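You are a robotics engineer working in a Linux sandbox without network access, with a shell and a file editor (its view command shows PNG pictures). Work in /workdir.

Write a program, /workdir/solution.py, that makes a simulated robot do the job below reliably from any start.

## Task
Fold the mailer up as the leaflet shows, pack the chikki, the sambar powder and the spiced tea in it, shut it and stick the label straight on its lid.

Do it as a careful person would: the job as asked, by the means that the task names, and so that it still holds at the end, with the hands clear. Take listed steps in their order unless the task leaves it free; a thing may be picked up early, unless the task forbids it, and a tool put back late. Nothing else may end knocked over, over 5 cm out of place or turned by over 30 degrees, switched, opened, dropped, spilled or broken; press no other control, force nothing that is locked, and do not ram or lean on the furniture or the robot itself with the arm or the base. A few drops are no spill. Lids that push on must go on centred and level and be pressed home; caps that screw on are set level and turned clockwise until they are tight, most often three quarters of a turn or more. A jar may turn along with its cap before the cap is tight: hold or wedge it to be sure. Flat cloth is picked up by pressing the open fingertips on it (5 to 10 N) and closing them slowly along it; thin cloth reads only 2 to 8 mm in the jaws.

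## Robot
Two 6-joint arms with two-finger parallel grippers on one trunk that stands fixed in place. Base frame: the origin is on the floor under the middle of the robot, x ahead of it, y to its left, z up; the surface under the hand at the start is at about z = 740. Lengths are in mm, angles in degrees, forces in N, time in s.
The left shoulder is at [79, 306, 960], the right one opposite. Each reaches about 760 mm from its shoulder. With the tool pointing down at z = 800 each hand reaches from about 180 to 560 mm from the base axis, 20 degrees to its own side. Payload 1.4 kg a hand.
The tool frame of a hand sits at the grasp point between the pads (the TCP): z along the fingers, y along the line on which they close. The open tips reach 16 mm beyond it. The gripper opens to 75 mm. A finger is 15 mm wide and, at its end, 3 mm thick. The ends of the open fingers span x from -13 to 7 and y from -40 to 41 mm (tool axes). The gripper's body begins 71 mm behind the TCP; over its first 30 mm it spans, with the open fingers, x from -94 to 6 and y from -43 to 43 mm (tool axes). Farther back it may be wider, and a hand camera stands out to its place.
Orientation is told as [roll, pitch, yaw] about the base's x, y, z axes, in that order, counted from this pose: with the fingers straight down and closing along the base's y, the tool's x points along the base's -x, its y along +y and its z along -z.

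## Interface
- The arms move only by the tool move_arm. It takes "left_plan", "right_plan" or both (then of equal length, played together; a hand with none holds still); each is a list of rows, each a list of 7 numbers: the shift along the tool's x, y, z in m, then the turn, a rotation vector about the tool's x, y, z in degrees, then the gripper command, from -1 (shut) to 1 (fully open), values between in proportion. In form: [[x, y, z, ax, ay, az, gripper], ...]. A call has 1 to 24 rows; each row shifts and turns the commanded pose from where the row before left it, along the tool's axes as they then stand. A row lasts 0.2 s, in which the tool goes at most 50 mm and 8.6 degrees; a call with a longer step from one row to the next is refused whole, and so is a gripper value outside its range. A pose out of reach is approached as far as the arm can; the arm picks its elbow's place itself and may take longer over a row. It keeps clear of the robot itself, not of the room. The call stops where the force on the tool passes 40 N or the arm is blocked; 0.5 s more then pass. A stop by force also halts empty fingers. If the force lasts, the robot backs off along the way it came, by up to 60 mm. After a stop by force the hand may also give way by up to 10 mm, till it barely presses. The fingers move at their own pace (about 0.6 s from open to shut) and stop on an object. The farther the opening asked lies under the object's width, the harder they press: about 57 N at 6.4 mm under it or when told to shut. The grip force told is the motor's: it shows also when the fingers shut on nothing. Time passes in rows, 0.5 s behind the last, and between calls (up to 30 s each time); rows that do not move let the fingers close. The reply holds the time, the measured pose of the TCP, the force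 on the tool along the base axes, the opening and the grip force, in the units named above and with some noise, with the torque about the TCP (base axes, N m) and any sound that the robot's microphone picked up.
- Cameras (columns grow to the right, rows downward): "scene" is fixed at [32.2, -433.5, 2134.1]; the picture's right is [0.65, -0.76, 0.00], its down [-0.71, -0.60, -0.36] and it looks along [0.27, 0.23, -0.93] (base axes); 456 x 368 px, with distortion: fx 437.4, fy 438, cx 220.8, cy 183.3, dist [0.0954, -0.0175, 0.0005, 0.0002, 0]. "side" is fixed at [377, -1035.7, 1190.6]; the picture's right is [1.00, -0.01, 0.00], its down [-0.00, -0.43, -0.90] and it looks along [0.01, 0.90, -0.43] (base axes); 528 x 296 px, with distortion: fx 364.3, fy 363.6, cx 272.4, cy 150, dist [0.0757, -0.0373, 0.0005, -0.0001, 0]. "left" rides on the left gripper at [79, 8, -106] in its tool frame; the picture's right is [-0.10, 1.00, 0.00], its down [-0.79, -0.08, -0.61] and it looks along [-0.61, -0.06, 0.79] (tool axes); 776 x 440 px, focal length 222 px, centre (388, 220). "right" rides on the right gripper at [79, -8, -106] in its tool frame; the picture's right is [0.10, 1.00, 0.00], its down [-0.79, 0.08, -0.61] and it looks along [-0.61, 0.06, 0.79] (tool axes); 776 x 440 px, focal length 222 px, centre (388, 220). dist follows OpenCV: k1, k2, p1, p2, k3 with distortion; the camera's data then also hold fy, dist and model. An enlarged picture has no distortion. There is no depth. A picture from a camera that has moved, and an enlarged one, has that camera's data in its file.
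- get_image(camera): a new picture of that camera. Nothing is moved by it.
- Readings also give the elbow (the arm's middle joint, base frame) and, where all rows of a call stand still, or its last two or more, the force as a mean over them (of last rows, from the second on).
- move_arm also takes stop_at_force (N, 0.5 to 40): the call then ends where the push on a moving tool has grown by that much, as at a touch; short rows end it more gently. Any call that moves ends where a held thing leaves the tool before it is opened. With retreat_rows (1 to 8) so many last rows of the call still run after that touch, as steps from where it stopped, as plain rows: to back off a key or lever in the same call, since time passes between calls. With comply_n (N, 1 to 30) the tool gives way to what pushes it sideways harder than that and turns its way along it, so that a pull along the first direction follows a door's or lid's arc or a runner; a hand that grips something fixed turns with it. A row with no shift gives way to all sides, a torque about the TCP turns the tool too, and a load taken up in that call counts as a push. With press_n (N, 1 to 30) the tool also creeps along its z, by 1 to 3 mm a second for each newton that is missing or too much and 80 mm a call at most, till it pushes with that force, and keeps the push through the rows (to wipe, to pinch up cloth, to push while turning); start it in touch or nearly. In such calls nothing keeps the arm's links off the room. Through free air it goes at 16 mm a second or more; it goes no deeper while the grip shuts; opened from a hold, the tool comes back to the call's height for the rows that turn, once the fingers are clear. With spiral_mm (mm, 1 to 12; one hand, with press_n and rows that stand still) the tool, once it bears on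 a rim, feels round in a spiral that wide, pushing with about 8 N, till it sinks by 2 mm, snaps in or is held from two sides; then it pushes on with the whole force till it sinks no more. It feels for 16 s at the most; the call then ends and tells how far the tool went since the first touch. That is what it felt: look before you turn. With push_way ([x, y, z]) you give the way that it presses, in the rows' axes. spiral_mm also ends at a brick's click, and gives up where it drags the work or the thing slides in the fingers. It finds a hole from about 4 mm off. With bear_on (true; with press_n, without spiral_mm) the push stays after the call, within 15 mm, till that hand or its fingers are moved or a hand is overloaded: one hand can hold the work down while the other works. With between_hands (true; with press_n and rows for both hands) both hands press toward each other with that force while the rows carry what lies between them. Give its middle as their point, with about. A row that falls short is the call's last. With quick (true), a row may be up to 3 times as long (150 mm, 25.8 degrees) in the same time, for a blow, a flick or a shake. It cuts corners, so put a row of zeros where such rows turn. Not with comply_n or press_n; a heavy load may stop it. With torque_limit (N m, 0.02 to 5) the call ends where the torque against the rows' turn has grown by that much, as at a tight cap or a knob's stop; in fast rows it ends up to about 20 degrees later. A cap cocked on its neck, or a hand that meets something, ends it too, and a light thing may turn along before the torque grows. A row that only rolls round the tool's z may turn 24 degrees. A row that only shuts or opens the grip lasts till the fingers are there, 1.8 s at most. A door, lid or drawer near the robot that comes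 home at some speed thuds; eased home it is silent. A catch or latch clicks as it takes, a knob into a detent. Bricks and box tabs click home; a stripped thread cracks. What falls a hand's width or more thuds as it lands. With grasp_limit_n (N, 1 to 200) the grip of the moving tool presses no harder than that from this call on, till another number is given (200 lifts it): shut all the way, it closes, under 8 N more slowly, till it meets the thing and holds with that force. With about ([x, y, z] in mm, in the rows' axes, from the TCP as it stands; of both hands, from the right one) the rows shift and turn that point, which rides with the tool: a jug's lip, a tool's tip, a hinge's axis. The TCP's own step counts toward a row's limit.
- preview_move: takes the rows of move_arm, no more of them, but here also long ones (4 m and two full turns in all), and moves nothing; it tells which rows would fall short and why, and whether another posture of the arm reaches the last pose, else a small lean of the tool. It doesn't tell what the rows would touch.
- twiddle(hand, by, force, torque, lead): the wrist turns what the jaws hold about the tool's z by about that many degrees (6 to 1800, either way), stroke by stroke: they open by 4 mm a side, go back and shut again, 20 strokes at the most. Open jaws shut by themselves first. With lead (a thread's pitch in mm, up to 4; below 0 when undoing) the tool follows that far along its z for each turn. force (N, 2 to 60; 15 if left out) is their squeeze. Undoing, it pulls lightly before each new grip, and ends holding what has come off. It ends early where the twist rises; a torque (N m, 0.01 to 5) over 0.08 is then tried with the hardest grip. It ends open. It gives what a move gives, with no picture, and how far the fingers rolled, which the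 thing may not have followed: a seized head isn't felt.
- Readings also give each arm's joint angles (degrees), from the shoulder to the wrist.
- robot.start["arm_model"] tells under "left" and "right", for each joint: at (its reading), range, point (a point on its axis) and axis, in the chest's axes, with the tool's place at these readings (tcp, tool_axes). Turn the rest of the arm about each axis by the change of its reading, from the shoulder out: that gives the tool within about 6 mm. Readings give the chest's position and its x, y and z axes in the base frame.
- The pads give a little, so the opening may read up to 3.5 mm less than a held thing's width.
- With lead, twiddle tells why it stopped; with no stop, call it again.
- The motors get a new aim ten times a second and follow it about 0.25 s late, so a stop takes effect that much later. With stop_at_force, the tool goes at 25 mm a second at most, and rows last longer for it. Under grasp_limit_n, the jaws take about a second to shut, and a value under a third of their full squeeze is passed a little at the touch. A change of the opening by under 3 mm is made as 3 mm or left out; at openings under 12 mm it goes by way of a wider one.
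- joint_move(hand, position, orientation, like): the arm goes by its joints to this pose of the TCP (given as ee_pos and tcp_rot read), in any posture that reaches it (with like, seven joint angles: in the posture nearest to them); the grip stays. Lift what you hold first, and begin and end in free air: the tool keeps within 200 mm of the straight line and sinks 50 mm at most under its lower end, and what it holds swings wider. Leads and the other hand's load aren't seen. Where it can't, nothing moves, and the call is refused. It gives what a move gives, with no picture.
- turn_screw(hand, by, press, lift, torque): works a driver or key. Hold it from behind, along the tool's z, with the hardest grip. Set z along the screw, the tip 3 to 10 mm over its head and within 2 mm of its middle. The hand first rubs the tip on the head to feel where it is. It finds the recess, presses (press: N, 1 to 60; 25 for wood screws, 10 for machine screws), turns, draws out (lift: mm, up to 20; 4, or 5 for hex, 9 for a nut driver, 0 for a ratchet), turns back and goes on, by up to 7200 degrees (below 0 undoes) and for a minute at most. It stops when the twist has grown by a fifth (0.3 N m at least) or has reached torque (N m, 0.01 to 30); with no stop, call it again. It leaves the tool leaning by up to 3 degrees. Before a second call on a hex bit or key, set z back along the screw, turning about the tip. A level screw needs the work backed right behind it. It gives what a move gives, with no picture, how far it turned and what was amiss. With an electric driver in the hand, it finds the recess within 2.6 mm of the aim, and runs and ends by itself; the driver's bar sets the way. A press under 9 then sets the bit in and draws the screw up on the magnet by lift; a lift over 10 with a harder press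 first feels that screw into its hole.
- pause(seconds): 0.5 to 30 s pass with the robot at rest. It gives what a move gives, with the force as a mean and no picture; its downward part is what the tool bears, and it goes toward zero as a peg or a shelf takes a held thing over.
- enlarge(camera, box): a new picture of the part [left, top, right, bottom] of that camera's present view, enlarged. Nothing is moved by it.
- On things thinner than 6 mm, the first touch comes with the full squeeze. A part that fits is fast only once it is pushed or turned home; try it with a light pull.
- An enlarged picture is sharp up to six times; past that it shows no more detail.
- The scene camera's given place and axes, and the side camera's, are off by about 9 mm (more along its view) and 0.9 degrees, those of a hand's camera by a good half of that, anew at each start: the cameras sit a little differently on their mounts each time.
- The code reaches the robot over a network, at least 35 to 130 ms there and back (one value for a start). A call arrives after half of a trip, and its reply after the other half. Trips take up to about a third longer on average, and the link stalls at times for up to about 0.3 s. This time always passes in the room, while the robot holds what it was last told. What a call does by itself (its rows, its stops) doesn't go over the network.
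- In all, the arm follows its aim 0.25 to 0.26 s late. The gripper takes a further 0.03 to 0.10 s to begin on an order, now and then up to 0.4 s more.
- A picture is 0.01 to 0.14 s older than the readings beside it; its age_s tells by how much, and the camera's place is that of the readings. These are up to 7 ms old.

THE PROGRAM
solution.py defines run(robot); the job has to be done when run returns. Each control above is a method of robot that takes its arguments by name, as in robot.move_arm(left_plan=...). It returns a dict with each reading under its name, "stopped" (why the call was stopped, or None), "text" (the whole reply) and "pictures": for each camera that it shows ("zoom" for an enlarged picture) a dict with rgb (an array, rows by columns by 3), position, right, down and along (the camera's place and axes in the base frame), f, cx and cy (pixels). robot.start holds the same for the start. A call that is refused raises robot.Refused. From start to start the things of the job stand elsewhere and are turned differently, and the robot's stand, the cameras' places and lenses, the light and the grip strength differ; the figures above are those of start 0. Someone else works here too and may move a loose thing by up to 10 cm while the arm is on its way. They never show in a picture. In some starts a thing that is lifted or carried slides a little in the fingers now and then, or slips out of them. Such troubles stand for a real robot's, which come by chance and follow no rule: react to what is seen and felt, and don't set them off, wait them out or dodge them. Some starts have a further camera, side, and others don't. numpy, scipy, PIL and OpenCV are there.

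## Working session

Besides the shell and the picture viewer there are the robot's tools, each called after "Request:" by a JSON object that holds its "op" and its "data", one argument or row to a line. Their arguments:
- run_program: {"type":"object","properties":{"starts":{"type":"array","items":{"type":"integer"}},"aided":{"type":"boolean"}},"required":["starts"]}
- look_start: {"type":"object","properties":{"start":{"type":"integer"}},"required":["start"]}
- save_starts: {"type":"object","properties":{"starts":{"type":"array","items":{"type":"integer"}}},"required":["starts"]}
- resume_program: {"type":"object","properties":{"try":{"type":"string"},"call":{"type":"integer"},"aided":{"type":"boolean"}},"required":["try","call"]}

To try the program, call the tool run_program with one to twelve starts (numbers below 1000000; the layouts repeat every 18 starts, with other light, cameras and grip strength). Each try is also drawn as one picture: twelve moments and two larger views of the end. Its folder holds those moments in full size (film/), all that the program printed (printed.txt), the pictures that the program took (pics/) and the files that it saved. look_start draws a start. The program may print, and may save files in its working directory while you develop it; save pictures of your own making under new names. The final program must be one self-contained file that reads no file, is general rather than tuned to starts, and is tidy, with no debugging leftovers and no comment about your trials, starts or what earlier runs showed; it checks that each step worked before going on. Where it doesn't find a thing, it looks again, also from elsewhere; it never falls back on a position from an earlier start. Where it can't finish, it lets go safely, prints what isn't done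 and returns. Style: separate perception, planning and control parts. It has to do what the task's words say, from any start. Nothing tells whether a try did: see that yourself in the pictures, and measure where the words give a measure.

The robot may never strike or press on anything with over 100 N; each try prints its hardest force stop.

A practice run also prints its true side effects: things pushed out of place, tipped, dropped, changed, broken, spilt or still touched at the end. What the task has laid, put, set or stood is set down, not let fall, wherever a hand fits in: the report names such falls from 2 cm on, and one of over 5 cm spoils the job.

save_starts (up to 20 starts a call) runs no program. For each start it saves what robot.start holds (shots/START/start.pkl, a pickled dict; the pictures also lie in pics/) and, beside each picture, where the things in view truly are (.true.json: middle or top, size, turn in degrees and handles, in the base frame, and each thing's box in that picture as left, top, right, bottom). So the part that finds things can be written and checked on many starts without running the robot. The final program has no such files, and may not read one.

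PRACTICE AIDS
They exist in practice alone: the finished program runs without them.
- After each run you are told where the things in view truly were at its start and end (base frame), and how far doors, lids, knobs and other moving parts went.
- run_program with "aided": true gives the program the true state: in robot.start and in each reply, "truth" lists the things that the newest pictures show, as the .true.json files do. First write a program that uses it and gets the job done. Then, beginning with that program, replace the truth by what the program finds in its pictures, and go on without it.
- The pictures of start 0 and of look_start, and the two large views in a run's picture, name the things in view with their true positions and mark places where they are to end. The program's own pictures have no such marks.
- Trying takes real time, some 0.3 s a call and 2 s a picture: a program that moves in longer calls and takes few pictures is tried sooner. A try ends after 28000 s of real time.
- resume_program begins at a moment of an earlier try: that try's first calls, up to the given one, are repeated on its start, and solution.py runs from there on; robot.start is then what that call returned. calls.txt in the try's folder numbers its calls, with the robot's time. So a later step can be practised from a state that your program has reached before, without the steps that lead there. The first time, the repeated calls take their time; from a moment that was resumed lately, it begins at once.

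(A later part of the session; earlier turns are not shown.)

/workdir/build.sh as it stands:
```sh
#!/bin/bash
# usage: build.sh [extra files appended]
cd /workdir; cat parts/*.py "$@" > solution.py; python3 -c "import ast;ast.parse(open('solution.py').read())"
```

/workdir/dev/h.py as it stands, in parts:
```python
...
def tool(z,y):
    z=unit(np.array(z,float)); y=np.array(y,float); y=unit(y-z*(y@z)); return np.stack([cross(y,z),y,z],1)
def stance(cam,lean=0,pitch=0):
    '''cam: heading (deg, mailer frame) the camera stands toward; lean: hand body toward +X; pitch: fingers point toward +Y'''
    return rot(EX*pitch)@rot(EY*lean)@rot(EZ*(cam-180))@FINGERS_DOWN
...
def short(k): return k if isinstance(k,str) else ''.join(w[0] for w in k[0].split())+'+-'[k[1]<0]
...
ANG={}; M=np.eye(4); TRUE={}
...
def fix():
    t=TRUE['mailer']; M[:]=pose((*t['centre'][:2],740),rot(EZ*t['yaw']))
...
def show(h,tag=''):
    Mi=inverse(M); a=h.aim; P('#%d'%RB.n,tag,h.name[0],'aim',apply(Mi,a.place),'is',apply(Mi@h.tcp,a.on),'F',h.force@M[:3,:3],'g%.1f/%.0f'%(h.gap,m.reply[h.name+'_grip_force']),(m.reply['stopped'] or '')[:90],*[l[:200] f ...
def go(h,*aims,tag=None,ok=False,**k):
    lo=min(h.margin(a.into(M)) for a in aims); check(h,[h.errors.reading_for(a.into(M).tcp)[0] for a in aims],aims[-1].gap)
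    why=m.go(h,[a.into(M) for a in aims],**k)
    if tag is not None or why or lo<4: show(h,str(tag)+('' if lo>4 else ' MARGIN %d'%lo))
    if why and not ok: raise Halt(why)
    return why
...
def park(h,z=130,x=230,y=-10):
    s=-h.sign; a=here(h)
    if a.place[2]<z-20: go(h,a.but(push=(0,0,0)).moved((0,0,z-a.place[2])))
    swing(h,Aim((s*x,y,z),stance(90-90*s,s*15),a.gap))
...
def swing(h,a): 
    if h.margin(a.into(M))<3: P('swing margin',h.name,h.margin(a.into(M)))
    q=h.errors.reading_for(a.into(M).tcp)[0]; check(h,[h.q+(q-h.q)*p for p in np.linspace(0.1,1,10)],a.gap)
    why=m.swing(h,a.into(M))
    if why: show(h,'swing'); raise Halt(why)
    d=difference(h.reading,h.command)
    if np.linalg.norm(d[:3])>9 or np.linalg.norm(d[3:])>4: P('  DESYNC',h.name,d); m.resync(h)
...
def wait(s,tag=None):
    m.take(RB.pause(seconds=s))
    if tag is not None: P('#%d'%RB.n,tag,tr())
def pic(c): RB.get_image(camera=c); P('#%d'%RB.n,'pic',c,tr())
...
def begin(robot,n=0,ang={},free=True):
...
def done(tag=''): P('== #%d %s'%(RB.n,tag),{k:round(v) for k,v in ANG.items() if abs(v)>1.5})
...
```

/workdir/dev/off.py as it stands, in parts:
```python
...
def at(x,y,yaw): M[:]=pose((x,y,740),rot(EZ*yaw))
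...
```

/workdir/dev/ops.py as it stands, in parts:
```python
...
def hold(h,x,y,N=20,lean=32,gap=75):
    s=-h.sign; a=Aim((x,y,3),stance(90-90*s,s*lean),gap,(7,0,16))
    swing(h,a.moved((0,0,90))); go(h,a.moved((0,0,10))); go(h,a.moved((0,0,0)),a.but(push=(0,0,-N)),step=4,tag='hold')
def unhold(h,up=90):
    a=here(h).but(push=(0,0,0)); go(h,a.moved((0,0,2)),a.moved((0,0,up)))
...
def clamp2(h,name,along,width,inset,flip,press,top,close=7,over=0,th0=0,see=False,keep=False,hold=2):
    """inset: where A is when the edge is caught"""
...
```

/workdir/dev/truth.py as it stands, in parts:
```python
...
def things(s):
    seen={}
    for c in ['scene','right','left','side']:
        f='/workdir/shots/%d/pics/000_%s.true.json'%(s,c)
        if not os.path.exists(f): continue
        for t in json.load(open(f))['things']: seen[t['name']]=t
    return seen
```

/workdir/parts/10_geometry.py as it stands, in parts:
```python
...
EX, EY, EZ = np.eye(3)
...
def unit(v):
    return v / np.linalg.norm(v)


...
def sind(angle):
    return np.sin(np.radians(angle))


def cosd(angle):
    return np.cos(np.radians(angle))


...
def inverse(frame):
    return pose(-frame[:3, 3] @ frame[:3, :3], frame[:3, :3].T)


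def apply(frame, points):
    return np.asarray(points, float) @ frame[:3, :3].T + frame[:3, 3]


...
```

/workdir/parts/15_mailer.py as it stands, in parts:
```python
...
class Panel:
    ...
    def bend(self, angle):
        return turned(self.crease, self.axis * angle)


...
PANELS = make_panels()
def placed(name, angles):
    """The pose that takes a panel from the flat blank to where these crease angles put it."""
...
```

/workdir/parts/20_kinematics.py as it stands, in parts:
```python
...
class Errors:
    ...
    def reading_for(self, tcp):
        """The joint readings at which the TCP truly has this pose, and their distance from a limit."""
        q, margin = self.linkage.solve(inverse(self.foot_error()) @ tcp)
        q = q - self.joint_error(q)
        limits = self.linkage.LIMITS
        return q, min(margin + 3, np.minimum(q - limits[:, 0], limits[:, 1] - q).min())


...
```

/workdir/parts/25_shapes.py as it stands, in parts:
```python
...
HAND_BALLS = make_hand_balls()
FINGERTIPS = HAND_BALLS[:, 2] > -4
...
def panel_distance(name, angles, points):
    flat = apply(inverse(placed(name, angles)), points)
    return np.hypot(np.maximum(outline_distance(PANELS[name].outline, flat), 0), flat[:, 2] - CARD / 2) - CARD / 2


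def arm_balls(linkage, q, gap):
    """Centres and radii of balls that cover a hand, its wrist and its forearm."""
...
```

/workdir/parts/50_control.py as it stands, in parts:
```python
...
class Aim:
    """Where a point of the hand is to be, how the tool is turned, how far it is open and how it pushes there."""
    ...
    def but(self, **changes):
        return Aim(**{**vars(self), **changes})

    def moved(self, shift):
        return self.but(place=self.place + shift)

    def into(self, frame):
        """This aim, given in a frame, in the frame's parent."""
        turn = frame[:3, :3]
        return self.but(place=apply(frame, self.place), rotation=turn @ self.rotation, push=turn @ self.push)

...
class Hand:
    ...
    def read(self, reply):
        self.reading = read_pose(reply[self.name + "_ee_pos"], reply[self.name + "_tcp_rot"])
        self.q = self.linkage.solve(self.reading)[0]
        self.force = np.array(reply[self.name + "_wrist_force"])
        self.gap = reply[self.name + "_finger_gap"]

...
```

```bash
cd /workdir && ls shots/10 shots/10/pics runs/031_start10 runs/031_start10/pics && cat dev/last.sh && cat shots/10/pics/000_scene.true.json | head -c 6000
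```

```text
runs/031_start10:
calls.txt
film
film.png
log.txt
pics
printed.txt
solution.py

runs/031_start10/pics:
013_scene.json
013_scene.png
016_scene.json
016_scene.png
065_zoom.json
065_zoom.png
068_zoom.json
068_zoom.png
070_zoom.json
070_zoom.png
072_zoom.json
072_zoom.png
081_zoom.json
081_zoom.png
083_zoom.json
083_zoom.png
086_zoom.json
086_zoom.png
088_zoom.json
088_zoom.png

shots/10:
pics
start.pkl

shots/10/pics:
000_left.json
000_left.png
000_left.true.json
000_right.json
000_right.png
000_right.true.json
000_scene.json
000_scene.png
000_scene.true.json
000_side.json
000_side.png
000_side.true.json
#!/bin/bash
# show log and montage of the last run: last.sh [cols] [width] [skip]
cd /workdir; d=$(ls -d runs/* | tail -1); date +%T; cut -c1-420 $d/log.txt; tail -3 $d/printed.txt | cut -c1-300
n=$(ls $d/pics/*.png | grep -v /000_ | tail -n +$((${3:-0}+1)) | wc -l); [ $n -gt 0 ] && python3 dev/viz.py viz/m.png ${1:-3} ${2:-480} $(ls $d/pics/*.png | grep -v /000_ | tail -n +$((${3:-0}+1))); true
{"time_s": 0.0, "things": [{"name": "mailer", "centre": [391.0, -20.0, 741.0], "size": [196.0, 118.0, 3.0], "yaw": -73.0, "tilt": 0, "foot_top_z": [740.0, 743.0], "box": [186, 180, 226, 238]}, {"name": "chikki", "centre": [373.0, -516.0, 749.0], "size": [90.0, 42.0, 18.0], "yaw": -139.0, "tilt": 0, "foot_top_z": [740.0, 758.0], "box": [257, 89, 274, 98]}, {"name": "mailer inside", "top": [395.0, -19.0, 743.0], "size": [152.0, 91.0], "yaw": -73.0}, {"name": "sambar powder", "centre": [370.0, 331.0, 751.0], "size": [85.0, 48.0, 22.0], "yaw": 179.0, "tilt": 0, "foot_top_z": [740.0, 762.0], "box": [152, 299, 184, 327]}, {"name": "spiced tea", "centre": [294.0, -304.0, 751.0], "size": [70.0, 48.0, 22.0], "yaw": -154.0, "tilt": 0, "foot_top_z": [740.0, 762.0], "box": [251, 140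, 272, 155]}, {"name": "label", "centre": [545.0, -311.0, 815.0], "size": [60.0, 90.0, 0.0], "yaw": -74.0, "tilt": 0, "foot_top_z": [814.0, 816.0], "box": [185, 105, 212, 123]}, {"name": "mailer right front ear", "centre": [341.0, -162.0, 741.0], "handles": [[351.0, -181.0, 741.0]], "moves": "turns", "axis": [-0.96, -0.29, 0.0], "pivot": [331.0, -137.0, 741.0], "now": -0.0, "shut_open": [90.0, 0.0], "box": [227, 170, 243, 185]}, {"name": "mailer right wall top", "centre": [439.0, -178.0, 741.0], "moves": "turns", "axis": [-0.96, -0.29, 0.0], "pivot": [438.0, -174.0, 741.0], "now": 0.0, "shut_open": [90.0, 0.0], "box": [197, 162, 227, 167]}, {"name": "mailer right inner wall", "centre": [449.0, -210.0, 741.0], "handles": [[456.0, -233.0, 741.0]], "moves": "turns", "axis": [-0.96, -0.29, 0.0], "pivot": [440.0, -181.0, 741.0], "now": 0.0, "shut_open": [90.0, 0.0], "box": [197, 147, 228, 165]}, {"name": "mailer right outer wall", "centre": [429.0, -144.0, 741.0], "moves": "turns", "axis": [-0.96, -0.29, 0.0], "pivot": [419.0, -114.0, 741.0], "now": -0.0, "shut_open": [90.0, 0.0], "box": [194, 163, 228, 183]}, {"name": "mailer left inner wall", "centre": [333.0, 170.0, 741.0], "handles": [[326.0, 193.0, 741.0]], "moves": "turns", "axis": [0.96, 0.29, 0.0], "pivot": [342.0, 141.0, 741.0], "now": 0.0, "shut_open": [90.0, 0.0], "box": [183, 255, 218, 279]}, {"name": "mailer front wall", "centre": [304.0, -46.0, 741.0], "moves": "turns", "axis": [-0.29, 0.96, 0.0], "pivot": [334.0, -37.0, 741.0], "now": 0.0, "shut_open": [90.0, 0.0], "box": [221, 183, 244, 239]}, {"name": "mailer left wall top", "centre": [343.0, 138.0, 741.0], "moves": "turns", "axis": [0.96, 0.29, 0.0], "pivot": [344.0, 134.0, 741.0], "now": 0.0, "shut_open": [90.0, 0.0], "box": [185, 254, 218, 259]}, {"name":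 "mailer right back ear", "centre": [511.0, -110.0, 741.0], "handles": [[514.0, -131.0, 741.0]], "moves": "turns", "axis": [-0.96, -0.29, 0.0], "pivot": [506.0, -84.0, 741.0], "now": 0.0, "shut_open": [90.0, 0.0], "box": [177, 165, 195, 181]}, {"name": "label feeder", "centre": [581.0, -300.0, 777.0], "size": [120.0, 118.0, 75.0], "yaw": -74.0, "tilt": 0, "foot_top_z": [740.0, 815.0], "box": [169, 97, 206, 139]}, {"name": "mailer left outer wall", "centre": [353.0, 104.0, 741.0], "moves": "turns", "axis": [0.96, 0.29, 0.0], "pivot": [362.0, 74.0, 741.0], "now": -0.0, "shut_open": [90.0, 0.0], "box": [183, 234, 222, 258]}]}
```

View /workdir/start0/pics/000_side.png

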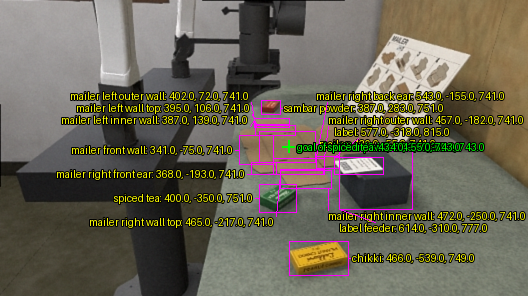

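View /workdir/viz/leaf.png

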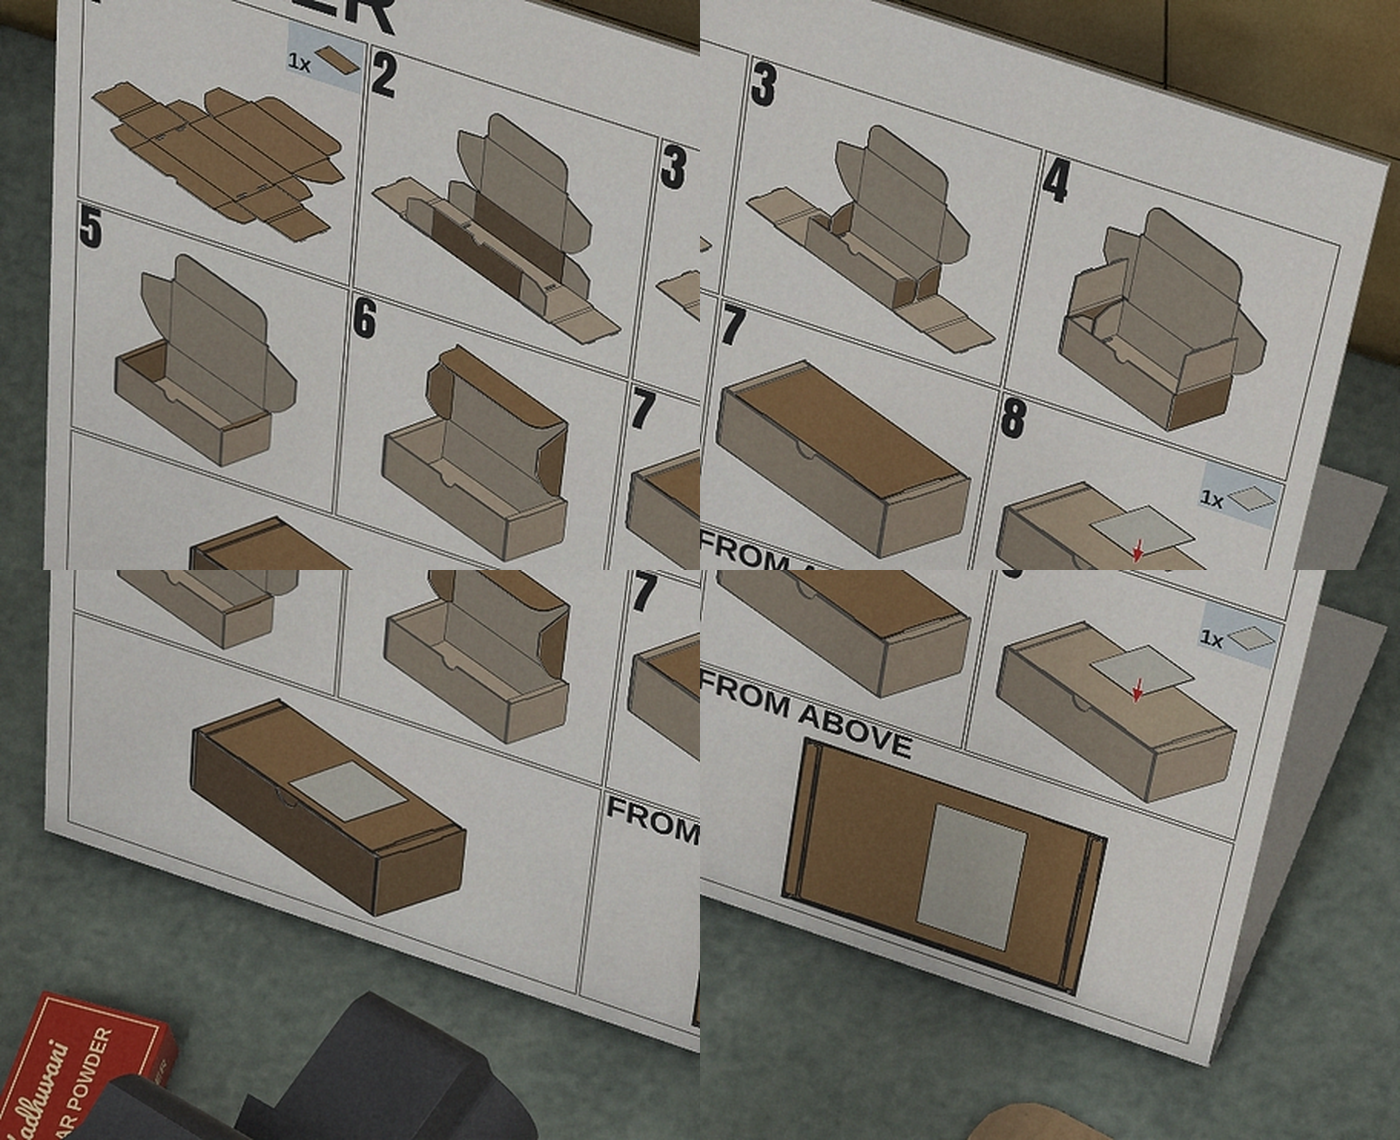

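```bash
cd /workdir && cat dev/off.py dev/truth.py && python3 - <<'E'
import sys; sys.path.insert(0,'dev')
from truth import things
import numpy as np
for s in range(18):
    t=things(s)
    f=lambda n:('%4d %4d %4d'%(*t[n]['centre'][:2],t[n]['yaw']) if n in t else '      ?       ')
    print('%2d'%s,' | '.join(f(n) for n in ('mailer','label feeder','chikki','sambar powder','spiced tea')), [ (k,v.get('centre')) for k,v in t.items() if 'leaf' in k])
E
```

```text
import glob,os
os.chdir('/workdir/viz')
for f in sorted(glob.glob('/workdir/parts/*.py'))+['/workdir/dev/s10.py','/workdir/dev/h.py']: exec(open(f).read())
m=Motion(type('S',(),{'start':START})); L,R=m.hands
def at(x,y,yaw): M[:]=pose((x,y,740),rot(EZ*yaw))
def mg(h,a): return round(h.margin(a.into(M)))
def qq(h,a): return h.errors.reading_for(a.into(M).tcp)[0].round()
import json,os,numpy as np
def things(s):
    seen={}
    for c in ['scene','right','left','side']:
        f='/workdir/shots/%d/pics/000_%s.true.json'%(s,c)
        if not os.path.exists(f): continue
        for t in json.load(open(f))['things']: seen[t['name']]=t
    return seen
 0  430  -55  -78 |  614 -310  -78 |  466 -539 -163 |  387  283 -107 |  400 -350 -130 []
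 1  424  -67  -70 |       ?        |  374 -493 -108 |  593  218  149 |  491 -373  -46 []
 2  270   41  -51 |       ?        |  422 -293  -40 |  458  418 -103 |  253 -197  -26 []
 3  389   -1  -39 |       ?        |  419 -432  -17 |  328  332   81 |  372 -272  -99 []
 4  424   96  -89 |  595 -228  -80 |  410 -355 -132 |  544  401  -81 |  351 -229 -136 []
 5  373  136 -107 |       ?        |  305 -264  180 |  371  499 -101 |  342 -162  143 []
 6  399  138 -125 |  455 -297  -82 |  264 -294   94 |  282  369  -91 |  569 -153 -112 []
 7  401   96 -104 |       ?        |  601 -348 -152 |  580  301  -51 |  480 -154  -28 []
 8  387  -25  -71 |       ?        |  401 -484   68 |  386  279  -55 |  585 -240  -62 []
 9  360  124 -100 |       ?        |  529 -251  -88 |  586  450    4 |  407 -238    9 []
10  391  -20  -73 |  581 -300  -74 |  373 -516 -139 |  370  331  179 |  294 -304 -154 []
11  364  174  -95 |  569 -189  -98 |  455 -329  -60 |  303  474   44 |  362 -221 -166 []
12  461   86   27 |       ?        |  450 -237 -107 |  554  445   28 |  365 -136    0 []
13  480  123  -80 |       ?        |  467 -385  -79 |  532  389  172 |  414 -177   25 []
14  255   18  -88 |  458 -254 -110 |  308 -394   10 |  368  337   66 |  561 -397  -14 []
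15  444  128 -117 |       ?        |  377 -312  164 |  583  437  -77 |  447 -220   79 []
16  331   86  -53 |  533 -248  -94 |  584 -456   71 |  335  400   62 |  352 -316 -145 []
17  362   86  -88 |       ?        |  309 -382  -14 |  442  472   53 |  512 -350 -102 []
```

View /workdir/viz/maps.png

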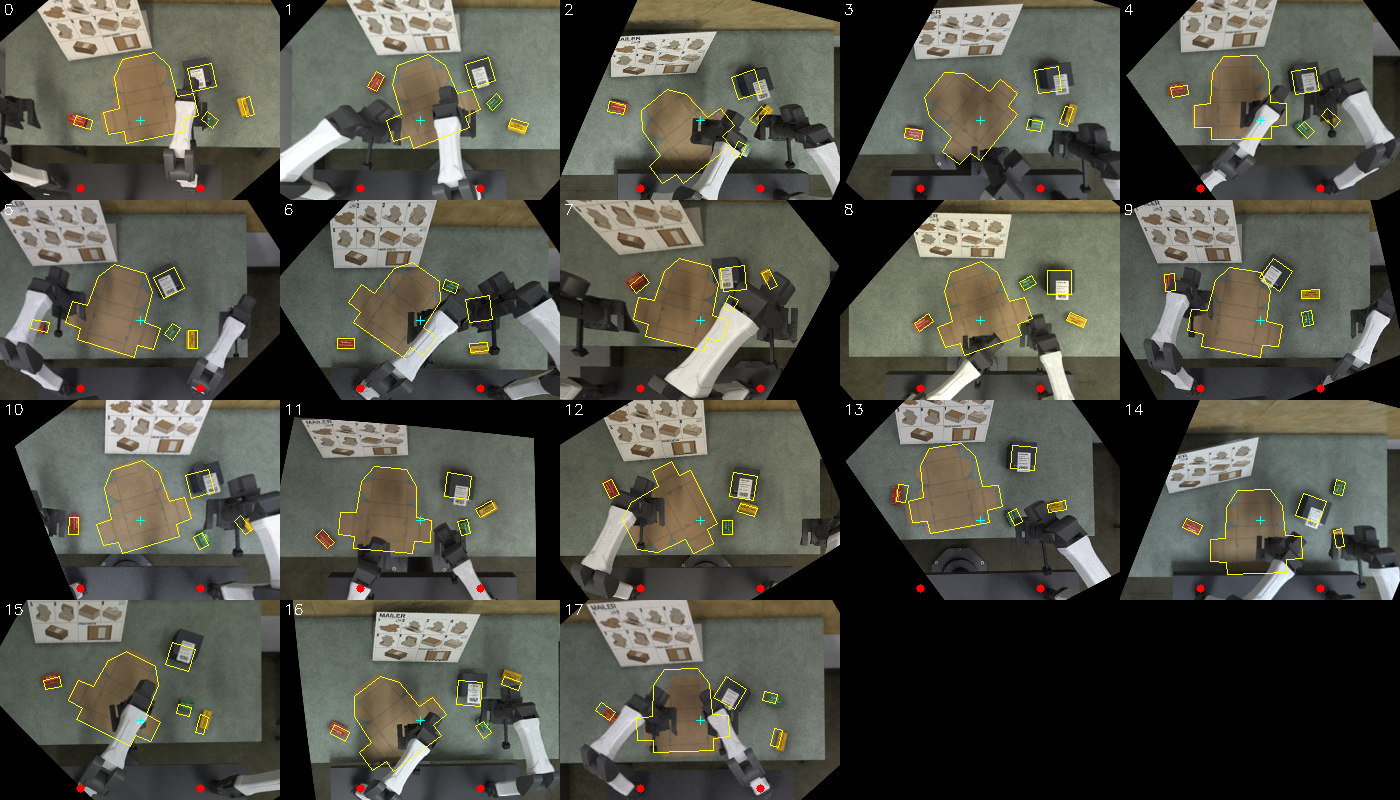

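```bash
cd /workdir && cat >> dev/ops.py <<'E'
def face(name,spot,way,flip,gap,ang,off=0):
    """fingertips at spot (flat blank), pointing along heading `way` in the panel's plane"""
    Rt=tool((cosd(way),sind(way),0),EZ*flip)
    return Aim((*spot,1.5+off),Rt,gap,(0,0,16)).into(placed(name,ang))
def score(h,a,ang,skip=()):
    A=a.into(M); q,mar=h.errors.reading_for(A.tcp); c,r=arm_balls(h.linkage,q,a.gap); n=len(HAND_BALLS); k=np.r_[~FINGERTIPS,[True]*(len(c)-n)]
    body=(np.hypot(np.maximum(c[:,0]-140,0),np.maximum(c[:,2]-865,0))-r)[:-3-1].min()
    cm=apply(inverse(M),c); far=k&np.r_[HAND_BALLS[:,2]<-12,[True]*(len(c)-n)]
    d={short(p):(panel_distance(p,ang,cm[far])-r[far]).min() for p in PANELS if p not in skip}; d['table']=(cm[k,2]-r[k]).min()+3; d['body']=body-20; d['reach']=mar
    n=min(d,key=d.get); return round(d[n]),n
E
cat > dev/t3.py <<'E'
exec(open('/workdir/dev/off.py').read()); exec(open('/workdir/dev/ops.py').read())
sk=['front',('front ear',1),('front ear',-1)]
for px,py in ((340,0),(380,0),(420,0),(380,100)):
  at(px,py,-90)
  for h in (R,L):
    s=-h.sign; res=[]
    for spot in ((s*70,-105),(s*122,-100)):
      for lam in (0,20,35,50,65):
        for flip in (1,-1):
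            way=90+s*lam
            o=[score(h,face('front',spot,way,flip,4,{'front':t}),{'front':t},sk) for t in (35,45,60,90,120,146)]
            res.append((min(x[0] for x in o[1:]),spot,lam,flip,o))
    res.sort(key=lambda r:-r[0])
    for r in res[:3]: print(px,py,h.name,*r)
E
python3 dev/t3.py
```

```text
340 0 right -34 (70, -105) 20 1 [(-53, 'body'), (-34, 'body'), (-11, 'reach'), (-3, 'reach'), (7, 'reach'), (-1, 'reach')]
340 0 right -36 (70, -105) 20 -1 [(-53, 'body'), (-36, 'body'), (-3, 'body'), (47, 'reach'), (29, 'reach'), (-14, 'reach')]
340 0 right -37 (70, -105) 0 -1 [(-53, 'body'), (-37, 'body'), (8, 'body'), (48, 'reach'), (13, 'reach'), (-34, 'reach')]
340 0 left -34 (-70, -105) 20 -1 [(-53, 'body'), (-34, 'body'), (-11, 'reach'), (-3, 'reach'), (7, 'reach'), (-1, 'reach')]
340 0 left -36 (-70, -105) 20 1 [(-53, 'body'), (-36, 'body'), (-3, 'body'), (47, 'reach'), (29, 'reach'), (-14, 'reach')]
340 0 left -37 (-70, -105) 0 1 [(-53, 'body'), (-37, 'body'), (8, 'body'), (48, 'reach'), (13, 'reach'), (-34, 'reach')]
380 0 right -11 (122, -100) 20 1 [(-48, 'body'), (-11, 'body'), (7, 'reach'), (11, 'reach'), (17, 'reach'), (-10, 'reach')]
380 0 right -12 (70, -105) 50 -1 [(-48, 'body'), (-12, 'body'), (9, 'reach'), (36, 'reach'), (32, 'reach'), (2, 'reach')]
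380 0 right -13 (70, -105) 20 1 [(-45, 'body'), (-10, 'body'), (-4, 'reach'), (1, 'reach'), (9, 'reach'), (-13, 'reach')]
380 0 left -11 (-122, -100) 20 -1 [(-48, 'body'), (-11, 'body'), (7, 'reach'), (11, 'reach'), (17, 'reach'), (-10, 'reach')]
380 0 left -12 (-70, -105) 50 1 [(-48, 'body'), (-12, 'body'), (9, 'reach'), (36, 'reach'), (32, 'reach'), (2, 'reach')]
380 0 left -13 (-70, -105) 20 -1 [(-45, 'body'), (-10, 'body'), (-4, 'reach'), (1, 'reach'), (9, 'reach'), (-13, 'reach')]
420 0 right -8 (122, -100) 65 -1 [(-36, 'body'), (-5, 'body'), (-2, 'table'), (0, 'table'), (-2, 'table'), (-8, 'table')]
420 0 right -12 (70, -105) 35 1 [(-35, 'body'), (1, 'body'), (7, 'reach'), (8, 'reach'), (13, 'reach'), (-12, 'reach')]
420 0 right -12 (70, -105) 65 -1 [(-37, 'body'), (-12, 'reach'), (2, 'table'), (0, 'i+'), (-4, 'i+'), (-11, 'i+')]
420 0 left -8 (-122, -100) 65 1 [(-36, 'body'), (-5, 'body'), (-2, 'table'), (0, 'table'), (-2, 'table'), (-8, 'table')]
420 0 left -12 (-70, -105) 35 -1 [(-36, 'body'), (1, 'body'), (7, 'reach'), (8, 'reach'), (13, 'reach'), (-12, 'reach')]
420 0 left -12 (-70, -105) 65 1 [(-37, 'body'), (-12, 'reach'), (2, 'table'), (0, 'i-'), (-4, 'i-'), (-11, 'i-')]
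380 100 right -12 (70, -105) 50 -1 [(-48, 'body'), (-12, 'body'), (25, 'reach'), (42, 'i+'), (33, 'i+'), (13, 'i+')]
380 100 right -14 (122, -100) 20 1 [(-48, 'body'), (-11, 'body'), (-12, 'reach'), (-7, 'reach'), (2, 'reach'), (-14, 'reach')]
380 100 right -15 (70, -105) 35 1 [(-50, 'body'), (-15, 'body'), (-12, 'reach'), (-14, 'reach'), (-8, 'reach'), (-5, 'i+')]
380 100 left -7 (-122, -100) 35 -1 [(-30, 'body'), (-4, 'body'), (15, 'reach'), (38, 'i-'), (24, 'reach'), (-7, 'reach')]
380 100 left -10 (-70, -105) 35 -1 [(-43, 'body'), (-10, 'body'), (8, 'reach'), (31, 'reach'), (28, 'reach'), (-5, 'i-')]
380 100 left -11 (-70, -105) 65 1 [(-38, 'body'), (-2, 'body'), (2, 'table'), (0, 'i-'), (-4, 'i-'), (-11, 'i-')]
```

```bash
cd /workdir && cat > dev/t3.py <<'E'
exec(open('/workdir/dev/off.py').read()); exec(open('/workdir/dev/ops.py').read())
for kind in ('back ear','wing'):
 for px,py in ((340,0),(380,0),(380,100)):
  at(px,py,-90)
  for h in (L,) if py==0 else (L,R):
    s=-h.sign; res=[]; nm=(kind,s); sk=[nm,'back','lid',('wing',s)]
    spot=(s*128,92) if kind=='back ear' else (s*120,185)
    for lam in (-30,-15,0,15,30,45):
        for flip in (1,-1):
            way=90+s*(90+lam); o=[]
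            for t in (0,25,50,90,120,146):
                best=[]
                for e in ((35,42) if t==0 else (0,15,30)):
                    ang={'back':t,nm:e,'lid':-min(t*.4,55) if kind=='wing' else 0}
                    best.append((*score(h,face(nm,spot,way,flip,4,ang),ang,sk),e))
                o.append(max(best))
            res.append((min(x[0] for x in o),lam,flip,' '.join('%d%s@%d'%x for x in o)))
    res.sort(key=lambda r:-r[0])
    for r in res[:3]: print(kind,px,py,h.name,*r)
E
python3 dev/t3.py
```

```text
back ear 340 0 left -18 30 -1 -18reach@42 25reach@30 40reach@30 6table@30 3table@0 -14reach@0
back ear 340 0 left -33 45 1 -33reach@42 -6reach@15 4reach@15 14i-@0 3i-@0 -18table@0
back ear 340 0 left -34 45 -1 -34reach@42 -11reach@30 40flap@30 43flap@0 23reach@0 -21body@0
back ear 380 0 left -26 30 -1 -26reach@42 12reach@30 40reach@30 6table@30 3table@0 -4table@0
back ear 380 0 left -35 15 -1 7reach@42 31reach@30 28i-@30 -35table@30 -32table@0 -27table@0
back ear 380 0 left -36 30 1 -30reach@35 -3table@15 -1table@15 -11i-@15 -21table@0 -36table@0
back ear 380 100 left -28 30 -1 -28reach@42 -6reach@30 40reach@30 6table@30 3table@0 -4table@0
back ear 380 100 left -36 30 1 -24reach@35 -7reach@30 -1table@15 -11i-@30 -21table@0 -36table@0
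back ear 380 100 left -41 45 1 -41reach@42 -10reach@30 10reach@15 14i-@15 3i-@0 -18table@0
back ear 380 100 right -32 30 1 -32reach@42 10reach@30 44reach@30 6table@30 3table@0 -4table@0
back ear 380 100 right -34 45 -1 -34reach@35 -21reach@15 -3table@0 5reach@0 3i+@0 -18table@0
back ear 380 100 right -35 15 1 6reach@35 34reach@30 28i+@30 -35table@30 -32table@0 -27table@0
wing 340 0 left -20 15 -1 -20reach@42 5reach@30 32reach@30 35reach@30 25reach@30 16reach@15
wing 340 0 left -31 30 1 -31reach@35 -26reach@30 -2reach@15 10reach@0 28reach@0 28reach@0
wing 340 0 left -33 0 -1 17reach@42 29reach@30 30reach@30 32reach@30 14reach@15 -33reach@15
wing 380 0 left -22 0 -1 -3reach@42 25reach@30 30reach@30 32reach@30 15reach@30 -22reach@15
wing 380 0 left -36 30 1 -36reach@35 -25reach@30 -19reach@15 1reach@0 28reach@0 28reach@0
wing 380 0 left -40 15 -1 -40reach@42 -15reach@30 21reach@30 34reach@30 35reach@30 23reach@15
wing 380 100 left -31 15 1 -31reach@35 -22reach@30 -7reach@15 21reach@15 18reach@15 16reach@0
wing 380 100 left -36 0 -1 -10reach@42 11reach@30 25reach@30 20reach@30 15reach@30 -36reach@30
wing 380 100 left -37 30 1 -37reach@42 -29reach@30 -9reach@30 12reach@15 28reach@15 32reach@0
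wing 380 100 right -7 0 1 -2reach@35 27reach@30 38reach@30 45reach@30 13reach@30 -7table@0
wing 380 100 right -42 15 1 -42reach@35 -13reach@30 21reach@30 43reach@30 40reach@30 27reach@15
wing 380 100 right -43 30 -1 -43reach@35 -26reach@15 -22reach@15 3reach@0 -2reach@0 -3reach@0
```

```bash
cd /workdir && cat dev/e1.py; ls runs; grep -l "129" runs/*/log.txt | head; 
```

```text
def run(robot):
    m,L,R,M,go=setup(robot)
    m.resync(R); m.resync(L)
    pinch_lift(m,R,M,'front',{},-50,62.3,36,wait=3)
    Rr=lean_tool(1,30,10)
    m.swing(R,Aim((120,-130,120),Rr,0).into(M)); upd(m.reply,M)
    pinch_lift(m,L,M,'back',{},-118,59.3,64,wait=5,flip=-1,inset=8)
    hold=Aim((-125,0,3),lean_tool(-1,40),75,(7,0,16))
    m.swing(L,hold.moved((-60,0,120)).into(M))
    r=robot.get_image(camera='left'); P(tr(r)); upd(r,M)
    r=robot.get_image(camera='right'); P(tr(r)); upd(r,M)
    go(L,hold.moved((0,0,10)))
    go(L,hold.moved((0,0,-1)),hold.but(push=(0,0,-14)),step=4)
    def F(th,over,force):
        edge=apply(placed('front',{'front':th}),(35,-121.3,0))
        if th<=90: p=edge-EZ*over
        else: p=apply(placed('front',{'front':th}),(35,-121.3+over,0))
        return Aim(p,Rr,0,(7,-3,16),(0,force*max(sind(th),0.6),force*min(cosd(th),0)))
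    def push(top,wait):
        th=ANG['front']; over=min(62*sind(th)-4,16)
        go(R,F(th,over,0).moved((0,-18,40)),F(th,over,0).moved((0,-18,0)),F(th,over,0),F(th,over,2),*[F(a,over,3) for a in np.linspace(th,top,int((top-th)/7)+2)],step=12,tag=(top,wait))
        if wait: P(tr(robot.pause(seconds=wait)))
        a=F(top,over,0)
        m.go(R,[x.into(M) for x in (a.moved((0,-10,8)),a.but(place=(35,-100,55)),a.but(place=(35,-110,90)))],step=25)
        upd(m.reply,M); P('   rest',ANG['front'],tr(m.reply))
    push(130,5)
    def G(th,gap): return Aim((45,-59-38,1.5),rot(EZ*25)@tool((0,1,0),(0,0,-1)),gap).into(placed('front',{'front':th}))
    th=ANG['front']; P(R.margin(G(th,40).into(M)),G(th,40).rotation)
    go(R,G(th,40).moved((0,-15,50)))
    for d,w in ((-8,4),(-16,4),(-24,4),(-32,4),(20,4),(55,4)):
        th=ANG['front']
        go(R,G(th,40),G(th,0),G(th,0),*[G(a,0) for a in np.linspace(th,th+d,5)],tag=d)
        robot.pause(seconds=w)
        go(R,G(th+d/2,0),G(th+d/2,60),G(th+d/2,60),tag='  rest'); upd(m.reply,M)
    go(R,R.aim.into(inverse(M)).moved((0,0,50)))
    push(150,5); push(170,5)
002_start9
003_start13
004_start4
005_start10
006_start10
007_start10
008_start10
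009_start10
010_start10
011_start10
012_start10
013_start10
014_start10
015_start10
016_start10
017_start10
018_start10
019_start10
020_start10
021_start10
022_start10
023_start10
024_start10
025_start10
026_start10
027_start10
028_start10
029_start10
030_start10
031_start10
runs/007_start10/log.txt
runs/016_start10/log.txt
runs/019_start10/log.txt
runs/020_start10/log.txt
```

```bash
cd /workdir && cat >> dev/ops.py <<'E'
def crease_len(name): return {'front':190,'back':190,'lid':174,'flap':165}.get(name) or {'front ear':58,'back ear':58,'wing':106,'outer':120,'top':113,'inner':112}[name[0]]
def pad_aim(name,along,width,Rt,flip,gap,ang=None):
    """pad of finger on side -flip pushes the edge, then its tip the face"""
    p=PANELS[name]; parent=placed(p.parent,ang or ANG); Rp=parent[:3,:3].T@Rt; k=2.2*crease_len(name)*np.pi/180
    def at_(th,over,H=0,load=1,out=0,dz=0):
        B=p.bend(th); d=B[:3,:3]@p.out; n=B[:3,2]; edge=apply(B,p.crease+p.axis*along+p.out*width-EZ*1.5)
        z=Rp[:,2]; z2=unit(z-p.axis*(z@p.axis))
        if z2@n<0: tip=edge+z*over/(z@z2); rad=width
        else: tip=edge-d*over; rad=width-over
        f=n*load*k*(0.343*th+7)/rad-d*H
        return Aim(tip+p.out*out+EZ*dz,Rp,gap,(0,-flip*gap/2,16),f).into(parent)
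    return at_
def err(h): a=h.aim; return (apply(h.tcp,a.on)-a.place)@M[:3,:3]
E
cat > dev/e2.py <<'E'
def main(robot):
    begin(robot,9); pic('scene'); fix(); park(R,y=-100); park(L,y=-60)
    clamp2(R,'front',-50,62.3,-7,-1,18,32)
    park(R,y=-100); pic('scene'); fix()
    hold(L,-15,85,22,40)
    Rt=stance(0,30,10); flip=1 if Rt[1,1]>0 else -1
    a=pad_aim('front',-10,62.3,Rt,flip,30); th=ANG['front']; ov=62*sind(th)
    swing(R,a(th,ov,0,0,14,50).moved((40,0,0))); go(R,a(th,ov,0,0,12,10)); go(R,a(th,ov,0,0,12,0),a(th,ov,0,0,12,0).but(push=(0,0,-2)),step=5,tag='down')
    go(R,a(th,ov,3,0,0,0).but(push=(0,3,-2)),a(th,ov,6,0.3),step=4,tag='edge')
    H=lambda t:np.interp(t,(10,30,60,90),(7,5,2,0)); O=lambda t:np.interp(t,(50,90),(ov,18))
    for t0,t1 in ((th,30),(30,60),(60,100),(100,140)):
        go(R,*[a(t,O(t),H(t)) for t in np.linspace(t0,t1,int((t1-t0)/5)+2)],tag=t1)
    pic('side'); pic('right'); wait(5,'held'); show(R)
    go(R,*[a(t,18,0,(t-90)/50) for t in (130,115,100,90)],a(80,18,0,0),tag='back'); wait(1,'rest')
    go(R,*[a(t,18,0,(t-85)/65) for t in (90,105,120,135,150)],tag=150); wait(6,'held'); show(R)
    go(R,*[a(t,18,0,(t-90)/60) for t in (135,120,105,90)],a(80,18,0,0),tag='back'); wait(1,'rest')
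    go(R,a(80,18,0,0,0,50)); unhold(L); park(L,y=0); pic('side'); done()
E
./build.sh dev/s10.py dev/h.py dev/ops.py dev/e2.py
```

```text
(no output)
```

Request:
{"op": "resume_program", "data": {
  "try": "023_start10",
  "call": 9,
  "aided": true
}}

```text
start 10: the program ran to its end; ended at 94 s after 44 calls; force stops 0; side effects: none; picture: runs/032_start10/film.png
truly, at the start (base frame, mm): mailer middle [391.0, -20.0, 741.0], turned -73.0 degrees; chikki middle [373.0, -516.0, 749.0], turned -139.0 degrees; mailer inside top [395.0, -19.0, 743.0], turned -73.0 degrees; sambar powder middle [370.0, 331.0, 751.0], turned 179.0 degrees; spiced tea middle [294.0, -304.0, 751.0], turned -154.0 degrees; label middle [545.0, -311.0, 815.0], turned -74.0 degrees; mailer right front ear middle [341.0, -162.0, 741.0], turned to -0.0 degrees (shut 90.0, open 0.0); mailer right wall top middle [439.0, -178.0, 741.0], turned to 0.0 degrees (shut 90.0, open 0.0); mailer right inner wall middle [449.0, -210.0, 741.0], turned to 0.0 degrees (shut 90.0, open 0.0); mailer right outer wall middle [429.0, -144.0, 741.0], turned to -0.0 degrees (shut 90.0, open 0.0); mailer left inner wall middle [333.0, 170.0, 741.0], turned to 0.0 degrees (shut 90.0, open 0.0); mailer front wall middle [304.0, -46.0, 741.0], turned to 0.0 degrees (shut 90.0, open 0.0); mailer left wall top middle [343.0, 138.0, 741.0], turned to 0.0 degrees (shut 90.0, open 0.0); mailer right back ear middle [511.0, -110.0, 741.0], turned to 0.0 degrees (shut 90.0, open 0.0); label feeder middle [581.0, -300.0, 777.0], turned -74.0 degrees; mailer left outer wall middle [353.0, 104.0, 741.0], turned to -0.0 degrees (shut 90.0, open 0.0)
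truly, at the end (base frame, mm): mailer middle [362.0, -6.0, 742.0], turned -84.0 degrees; chikki middle [373.0, -516.0, 749.0], turned -139.0 degrees; mailer inside top [366.0, -6.0, 743.0], turned -84.0 degrees; sambar powder middle [370.0, 331.0, 751.0], turned 179.0 degrees; spiced tea middle [294.0, -304.0, 751.0], turned -154.0 degrees; label middle [545.0, -311.0, 815.0], turned -74.0 degrees; mailer front wall middle [273.0, -15.0, 742.0], turned to 0.1 degrees (shut 90.0, open 0.0); mailer left inner wall middle [343.0, 192.0, 742.0], turned to -0.0 degrees (shut 90.0, open 0.0); mailer left wall top middle [346.0, 158.0, 742.0], turned to -0.0 degrees (shut 90.0, open 0.0); mailer right front ear middle [285.0, -135.0, 742.0], turned to 0.0 degrees (shut 90.0, open 0.0); mailer left front ear middle [262.0, 106.0, 742.0], turned to 0.3 degrees (shut 90.0, open 0.0); mailer right outer wall middle [375.0, -135.0, 742.0], turned to 0.2 degrees (shut 90.0, open 0.0); mailer left outer wall middle [350.0, 123.0, 742.0], turned to 0.1 degrees (shut 90.0, open 0.0); mailer back wall middle [453.0, 3.0, 742.0], turned to -0.0 degrees (shut 90.0, open 0.0); mailer right wall top middle [378.0, -170.0, 742.0], turned to 0.2 degrees (shut 90.0, open 0.0); mailer left back ear middle [439.0, 123.0, 742.0], turned to 0.2 degrees (shut 90.0, open 0.0)
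truly, parts that move: mailer right front ear turns from 90 (shut) to 0 (open) degrees: -0 at the start, -0 to -0 on the way, 0 at the end; mailer right wall top turns from 90 (shut) to 0 (open) degrees: 0 at the start, 0 to 0.2 on the way, 0.2 at the end; mailer right inner wall turns from 90 (shut) to 0 (open) degrees: 0 at the start, 0 to 0 on the way, -0 at the end; mailer right outer wall turns from 90 (shut) to 0 (open) degrees: -0 at the start, -0 to 0.2 on the way, 0.2 at the end; mailer left inner wall turns from 90 (shut) to 0 (open) degrees: 0 at the start, 0 to 0 on the way, -0 at the end; mailer front wall turns from 90 (shut) to 0 (open) degrees: 0 at the start, 0 to 9.2 on the way, 0.1 at the end; mailer left wall top turns from 90 (shut) to 0 (open) degrees: 0 at the start, 0 to 0 on the way, -0 at the end; mailer right back ear turns from 90 (shut) to 0 (open) degrees: 0 at the start, 0 to 0.2 on the way, 0.2 at the end
```

```bash
cd /workdir && dev/last.sh 3 520 2
```

```text
09:31:35
#12 pic scene M[360, -6, 741] y-84.0 t0 
front r -50 in -7 press 18 g66.1/3 B3.9,z0.6 | 10:9 g65.5/14 | 21:0 g61.2/0 | 32:0 g57.4/0 rest 0.0 M[361, -6, 742] y-84.0 t0 
#28 pic scene M[361, -6, 742] y-84.0 t0 
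#31 hold l aim [-15.  85.   3.] is [-20.6  78.8  -0.2] F [-4.1 -5.2 24.4] g74.9/0  M[361, -6, 741] y-84.0 t0 
#34 down r aim [  10.  -133.3    0. ] is [  10.8 -133.9    4.7] F [ 3.4 -2.  15.1] g29.7/0  M[361, -6, 741] y-84.0 t0 
#35 edge r aim [  10.  -121.3    0. ] is [   9.4 -119.     5.7] F [ 3.  -5.1  8.8] g30.1/3  M[362, -6, 742] y-84.0 t0 
#36 30 r aim [  10.  -113.7   31.4] is [  1.6 -82.9  45. ] F [ 0.9 -1.8 -0.9] g29.7/0  M[362, -6, 741] y-84.0 t0 
#37 60 r aim [  7.4 -90.7  50.3] is [  2.3 -64.5  60.4] F [ 1.4 -2.2  0.3] g29.7/0  M[362, -6, 741] y-84.0 t0 
#38 100 r aim [ 10.  -52.8  45.4] is [ 4.3 -7.3 63.3] F [ 0.4  0.8 -0.2] g29.7/0  M[362, -6, 741] y-84.0 t0 
  arms gap 13
#39 140 r aim [ 10.  -26.   31.1] is [15.  -6.  36.7] F [ 2.5 -6.9  9.1] g29.4/0  M[362, -6, 741] y-84.0 t0 
#40 pic side M[362, -6, 741] y-84.0 t0 
#41 pic right M[362, -6, 741] y-84.0 t0 
#42 held M[362, -6, 741] y-84.0 t0 
#42  r aim [ 10.  -26.   31.1] is [14.9 -5.9 36.6] F [ 3.3 -9.2  7.4] g29.0/0  M[362, -6, 741] y-84.0 t0 
#43 back r aim [ -0.4 -68.2  44.9] is [  0.9 -68.8  43.5] F [-1.3  2.1  0.1] g29.7/0  M[362, -6, 741] y-84.0 t0 
#44 rest M[362, -6, 741] y-84.0 t0 
  arms gap 8
#45 150 r aim [ 10.  -21.4  24.9] is [ 25.3 -12.6  10.8] F [ 2.6 -4.5  1.7] g29.4/0  M[362, -6, 742] y-84.0 t0 
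#46 held M[362, -6, 741] y-84.0 t0 
#46  r aim [ 10.  -21.4  24.9] is [ 26.3 -12.1  11.1] F [ 1.2 -2.4  0.2] g29.4/0  M[362, -6, 741] y-84.0 t0 
#47 back r aim [ -0.4 -68.2  44.9] is [  0.8 -69.   44.4] F [-0.7  2.9 -1.9] g29.7/0  M[362, -6, 742] y-84.0 t0 
#48 rest M[362, -6, 742] y-84.0 t0 
#53 pic side M[362, -6, 742] y-84.0 t0 
== #53  {}
```

```bash
cd /workdir && for r in 029 030 031; do cut -c1-260 runs/${r}_start10/log.txt; echo; done; cat runs/032_start10/calls.txt | sed -n 8,30p | cut -c1-200
```

```text
#12 pic scene M[360, -6, 741] y-84.0 t0 
#17 hold l aim [-25.  85.   3.] is [-28.2  80.4   0.4] F [-1.9 -3.4 22. ] g74.5/0  M[360, -6, 741] y-84.0 t0 
#21 down r aim [  55.  -130.3    0. ] is [  55.7 -131.5    1.5] F [ 1.5 -0.1  5.6] g74.5/0  M[360, -6, 741] y-84.0 t0 
#22 edge r aim [  55.  -121.3    0. ] is [  57.1 -119.4    1.5] F [ 1.8 -7.6  3.5] g74.9/2  M[360, -6, 741] y-84.0 t0 
#24 8 r aim [  55.  -120.9    8.7] is [  57.1 -119.9    7.4] F [ 1.6 -5.3 -0.4] g74.9/2  M[360, -6, 742] y-84.0 t1 front=3
#26 20 r aim [  55.  -118.1   21.4] is [  57.4 -119.1   18.9] F [ 1.5 -6.2 -1.9] g74.9/2  M[360, -6, 745] y-84.0 t3 front=6 back=3
#28 40 r aim [  55.  -107.7   40.4] is [ 45.3 -80.8  39.4] F [ 3.4 -6.7  1.4] g74.5/0  M[360, -6, 742] y-84.0 t0 
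#30 w M[360, -6, 742] y-84.0 t0 
#31 rel r aim [ 135.  -131.1   96.5] is [ 131.5 -132.2   97.5] F [-1.   1.6 -0.4] g74.9/0  M[360, -6, 742] y-84.0 t0 
#37 hold l aim [-20.  10.   3.] is [-25.3   6.4   1.1] F [-0.1 -1.  21.6] g74.5/0  M[360, -6, 741] y-84.0 t0 
#40 down r aim [238.5   0.    0.8] is [237.6  -2.4   1.7] F [ 0.4 -0.   4.6] g74.5/0  M[360, -6, 741] y-84.0 t0 
#41 edge r aim [229.5   0.    0.7] is [226.8  -2.1   1.5] F [ 7.3 -2.2  4. ] g74.9/1  M[360, -6, 741] y-84.0 t0 
#43 8 r aim [229.1   0.    9.3] is [227.   -1.9   9.9] F [ 4.5  1.  -1.4] g74.9/2  M[360, -6, 741] y-84.0 t0 o+=2
#45 20 r aim [226.2   0.   21.8] is [225.6  -1.9  22.5] F [ 5.  -0.6 -1. ] g74.9/2  M[360, -6, 741] y-84.0 t0 t+=4 o+=4 i+=4
#47 40 r aim [215.8   0.   40.4] is [218.   -2.5  43.4] F [ 5.2 -5.8  1.4] g74.9/1  M[360, -6, 741] y-84.0 t0 t+=12 o+=7 i+=12
#49 w M[360, -6, 741] y-84.0 t0 t+=12 o+=7 i+=12
#50 rel r aim [238.6   0.  106.9] is [241.    0.9 108.5] F [ 0.4 -0.7 -0.3] g74.9/0  M[360, -6, 741] y-84.0 t0 
== #51  {}

#12 pic scene M[360, -6, 741] y-84.0 t0 
front r -50 in 0 lim 12 press 14 60.9/9 B3.4,z0.7 | 12:12 g60.5/8 | 30:29 g58.4/11 rest 7.4 -> 7.4 M[364, -5, 742] y-84.0 t0 front=7
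front r -50 in 4 lim 12 press 14 36.8/0 B-8.0,z18.5 | 12:7 g12.9/0 rest 7.4 -> 7.4 M[364, -5, 742] y-84.0 t0 front=7
front r -50 in -3 lim 16 press 20 47.2/0 B4.6,z8.2 | 12:8 g17.5/0 rest 8.4 -> 8.4 M[368, -4, 742] y-84.0 t0 front=8
front r -50 in 3 lim 16 press 20 39.9/0 B3.1,z8.8 | 12:9 g4.2/0 rest 8.7 -> 8.7 M[378, -2, 742] y-83.0 t0 front=8
i+ r 0 in 0 lim 12 press 14 42.7/0 B-8.8,z20.8 | 12:-0 g15.7/0 rest -0.0 -> -0.0 M[378, -2, 742] y-83.0 t0 front=8?
i+ r 0 in 3 lim 16 press 20 40.2/0 B-4.5,z9.9 | 12:-0 g18.5/0 rest -0.0 -> -0.0 M[378, -2, 742] y-83.0 t0 front=8?
back l -110 in 8 lim 12 press 14 50.4/10 B-0.1,z0.1 | 12:0 g24.1/0 rest -0.0 -> -0.0 M[382, 0, 741] y-85.0 t0 front=8?
back l -122 in 8 lim 16 press 20 49.0/13 B-0.4,z-0.6 | 12:0 g31.1/0 rest -0.0 -> -0.0 M[385, 2, 742] y-85.0 t0 front=8?
back l -110 in -4 lim 16 press 20 61.9/15 B0.7,z-0.6 | 12:11 g61.9/14 | 30:5 g46.2/0 rest 5.0 -> 5.2 M[388, 3, 747] y-87.0 t5 front=8? back=5
== #96  {'front': 9, 'back': 5}

#12 pic scene M[360, -6, 741] y-84.0 t0 
front r -50 in -7 press 18 g66.5/5 B3.9,z0.4 | 10:9 g65.8/14 | 21:20 g61.9/9 | 32:31 g58.8/12 rest 11.5 M[361, -6, 742] y-84.0 t0 front=11
i+ r 0 in -5 press 18 g63.7/9 B3.1,z0.7 | 10:9 g62.6/12 | 21:19 g58.4/7 | 32:31 g57.7/12 rest 12.4 M[360, -8, 742] y-84.0 t0 i+=12 front=11?
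i- l 0 in -2 press 14 g60.5/9 B3.4,z1.3 | 10:9 g60.5/7 | 21:18 g58.4/6 | 32:29 g57.0/10 rest 9.3 M[360, -7, 742] y-84.0 t0 i+=12 i-=9 front=11?
back l -110 in -9 press 20 g65.1/2 B1.1,z-0.5 | 10:9 g64.4/14 | 21:2 g59.8/0 | 32:2 g59.5/0 rest 1.9 M[360, -7, 743] y-84.0 t1 i+=12 i-=9 front=11? back=1
back l -110 in -9 press 20 g66.1/5 B1.2,z-0.7 | 11:11 g65.5/11 | 35:36 g62.3/3 | 60:8 g57.7/0 rest 8.2 M[358, -7, 742] y-85.0 t0 i+=12 i-=9 front=11? back=8 lid=-2
== #71  {('inner', 1): 12, ('inner', -1): 9, 'front': 12, 'back': 8, 'lid': -2}

8 16.7 s move_arm
9 16.7 s get_image
10 17.5 s joint_move
11 18.3 s joint_move
12 18.4 s get_image
13 19.5 s move_arm
14 21.1 s move_arm
15 22.3 s move_arm
16 23.3 s move_arm
17 25.4 s move_arm
18 26.2 s move_arm
19 27.8 s move_arm
20 31.0 s move_arm
21 32.4 s move_arm
22 33.7 s move_arm
23 35.2 s move_arm
24 37.8 s pause
25 40.5 s move_arm
26 41.7 s move_arm
27 43.3 s move_arm
28 43.4 s get_image
29 46.0 s move_arm
30 47.4 s move_arm
```

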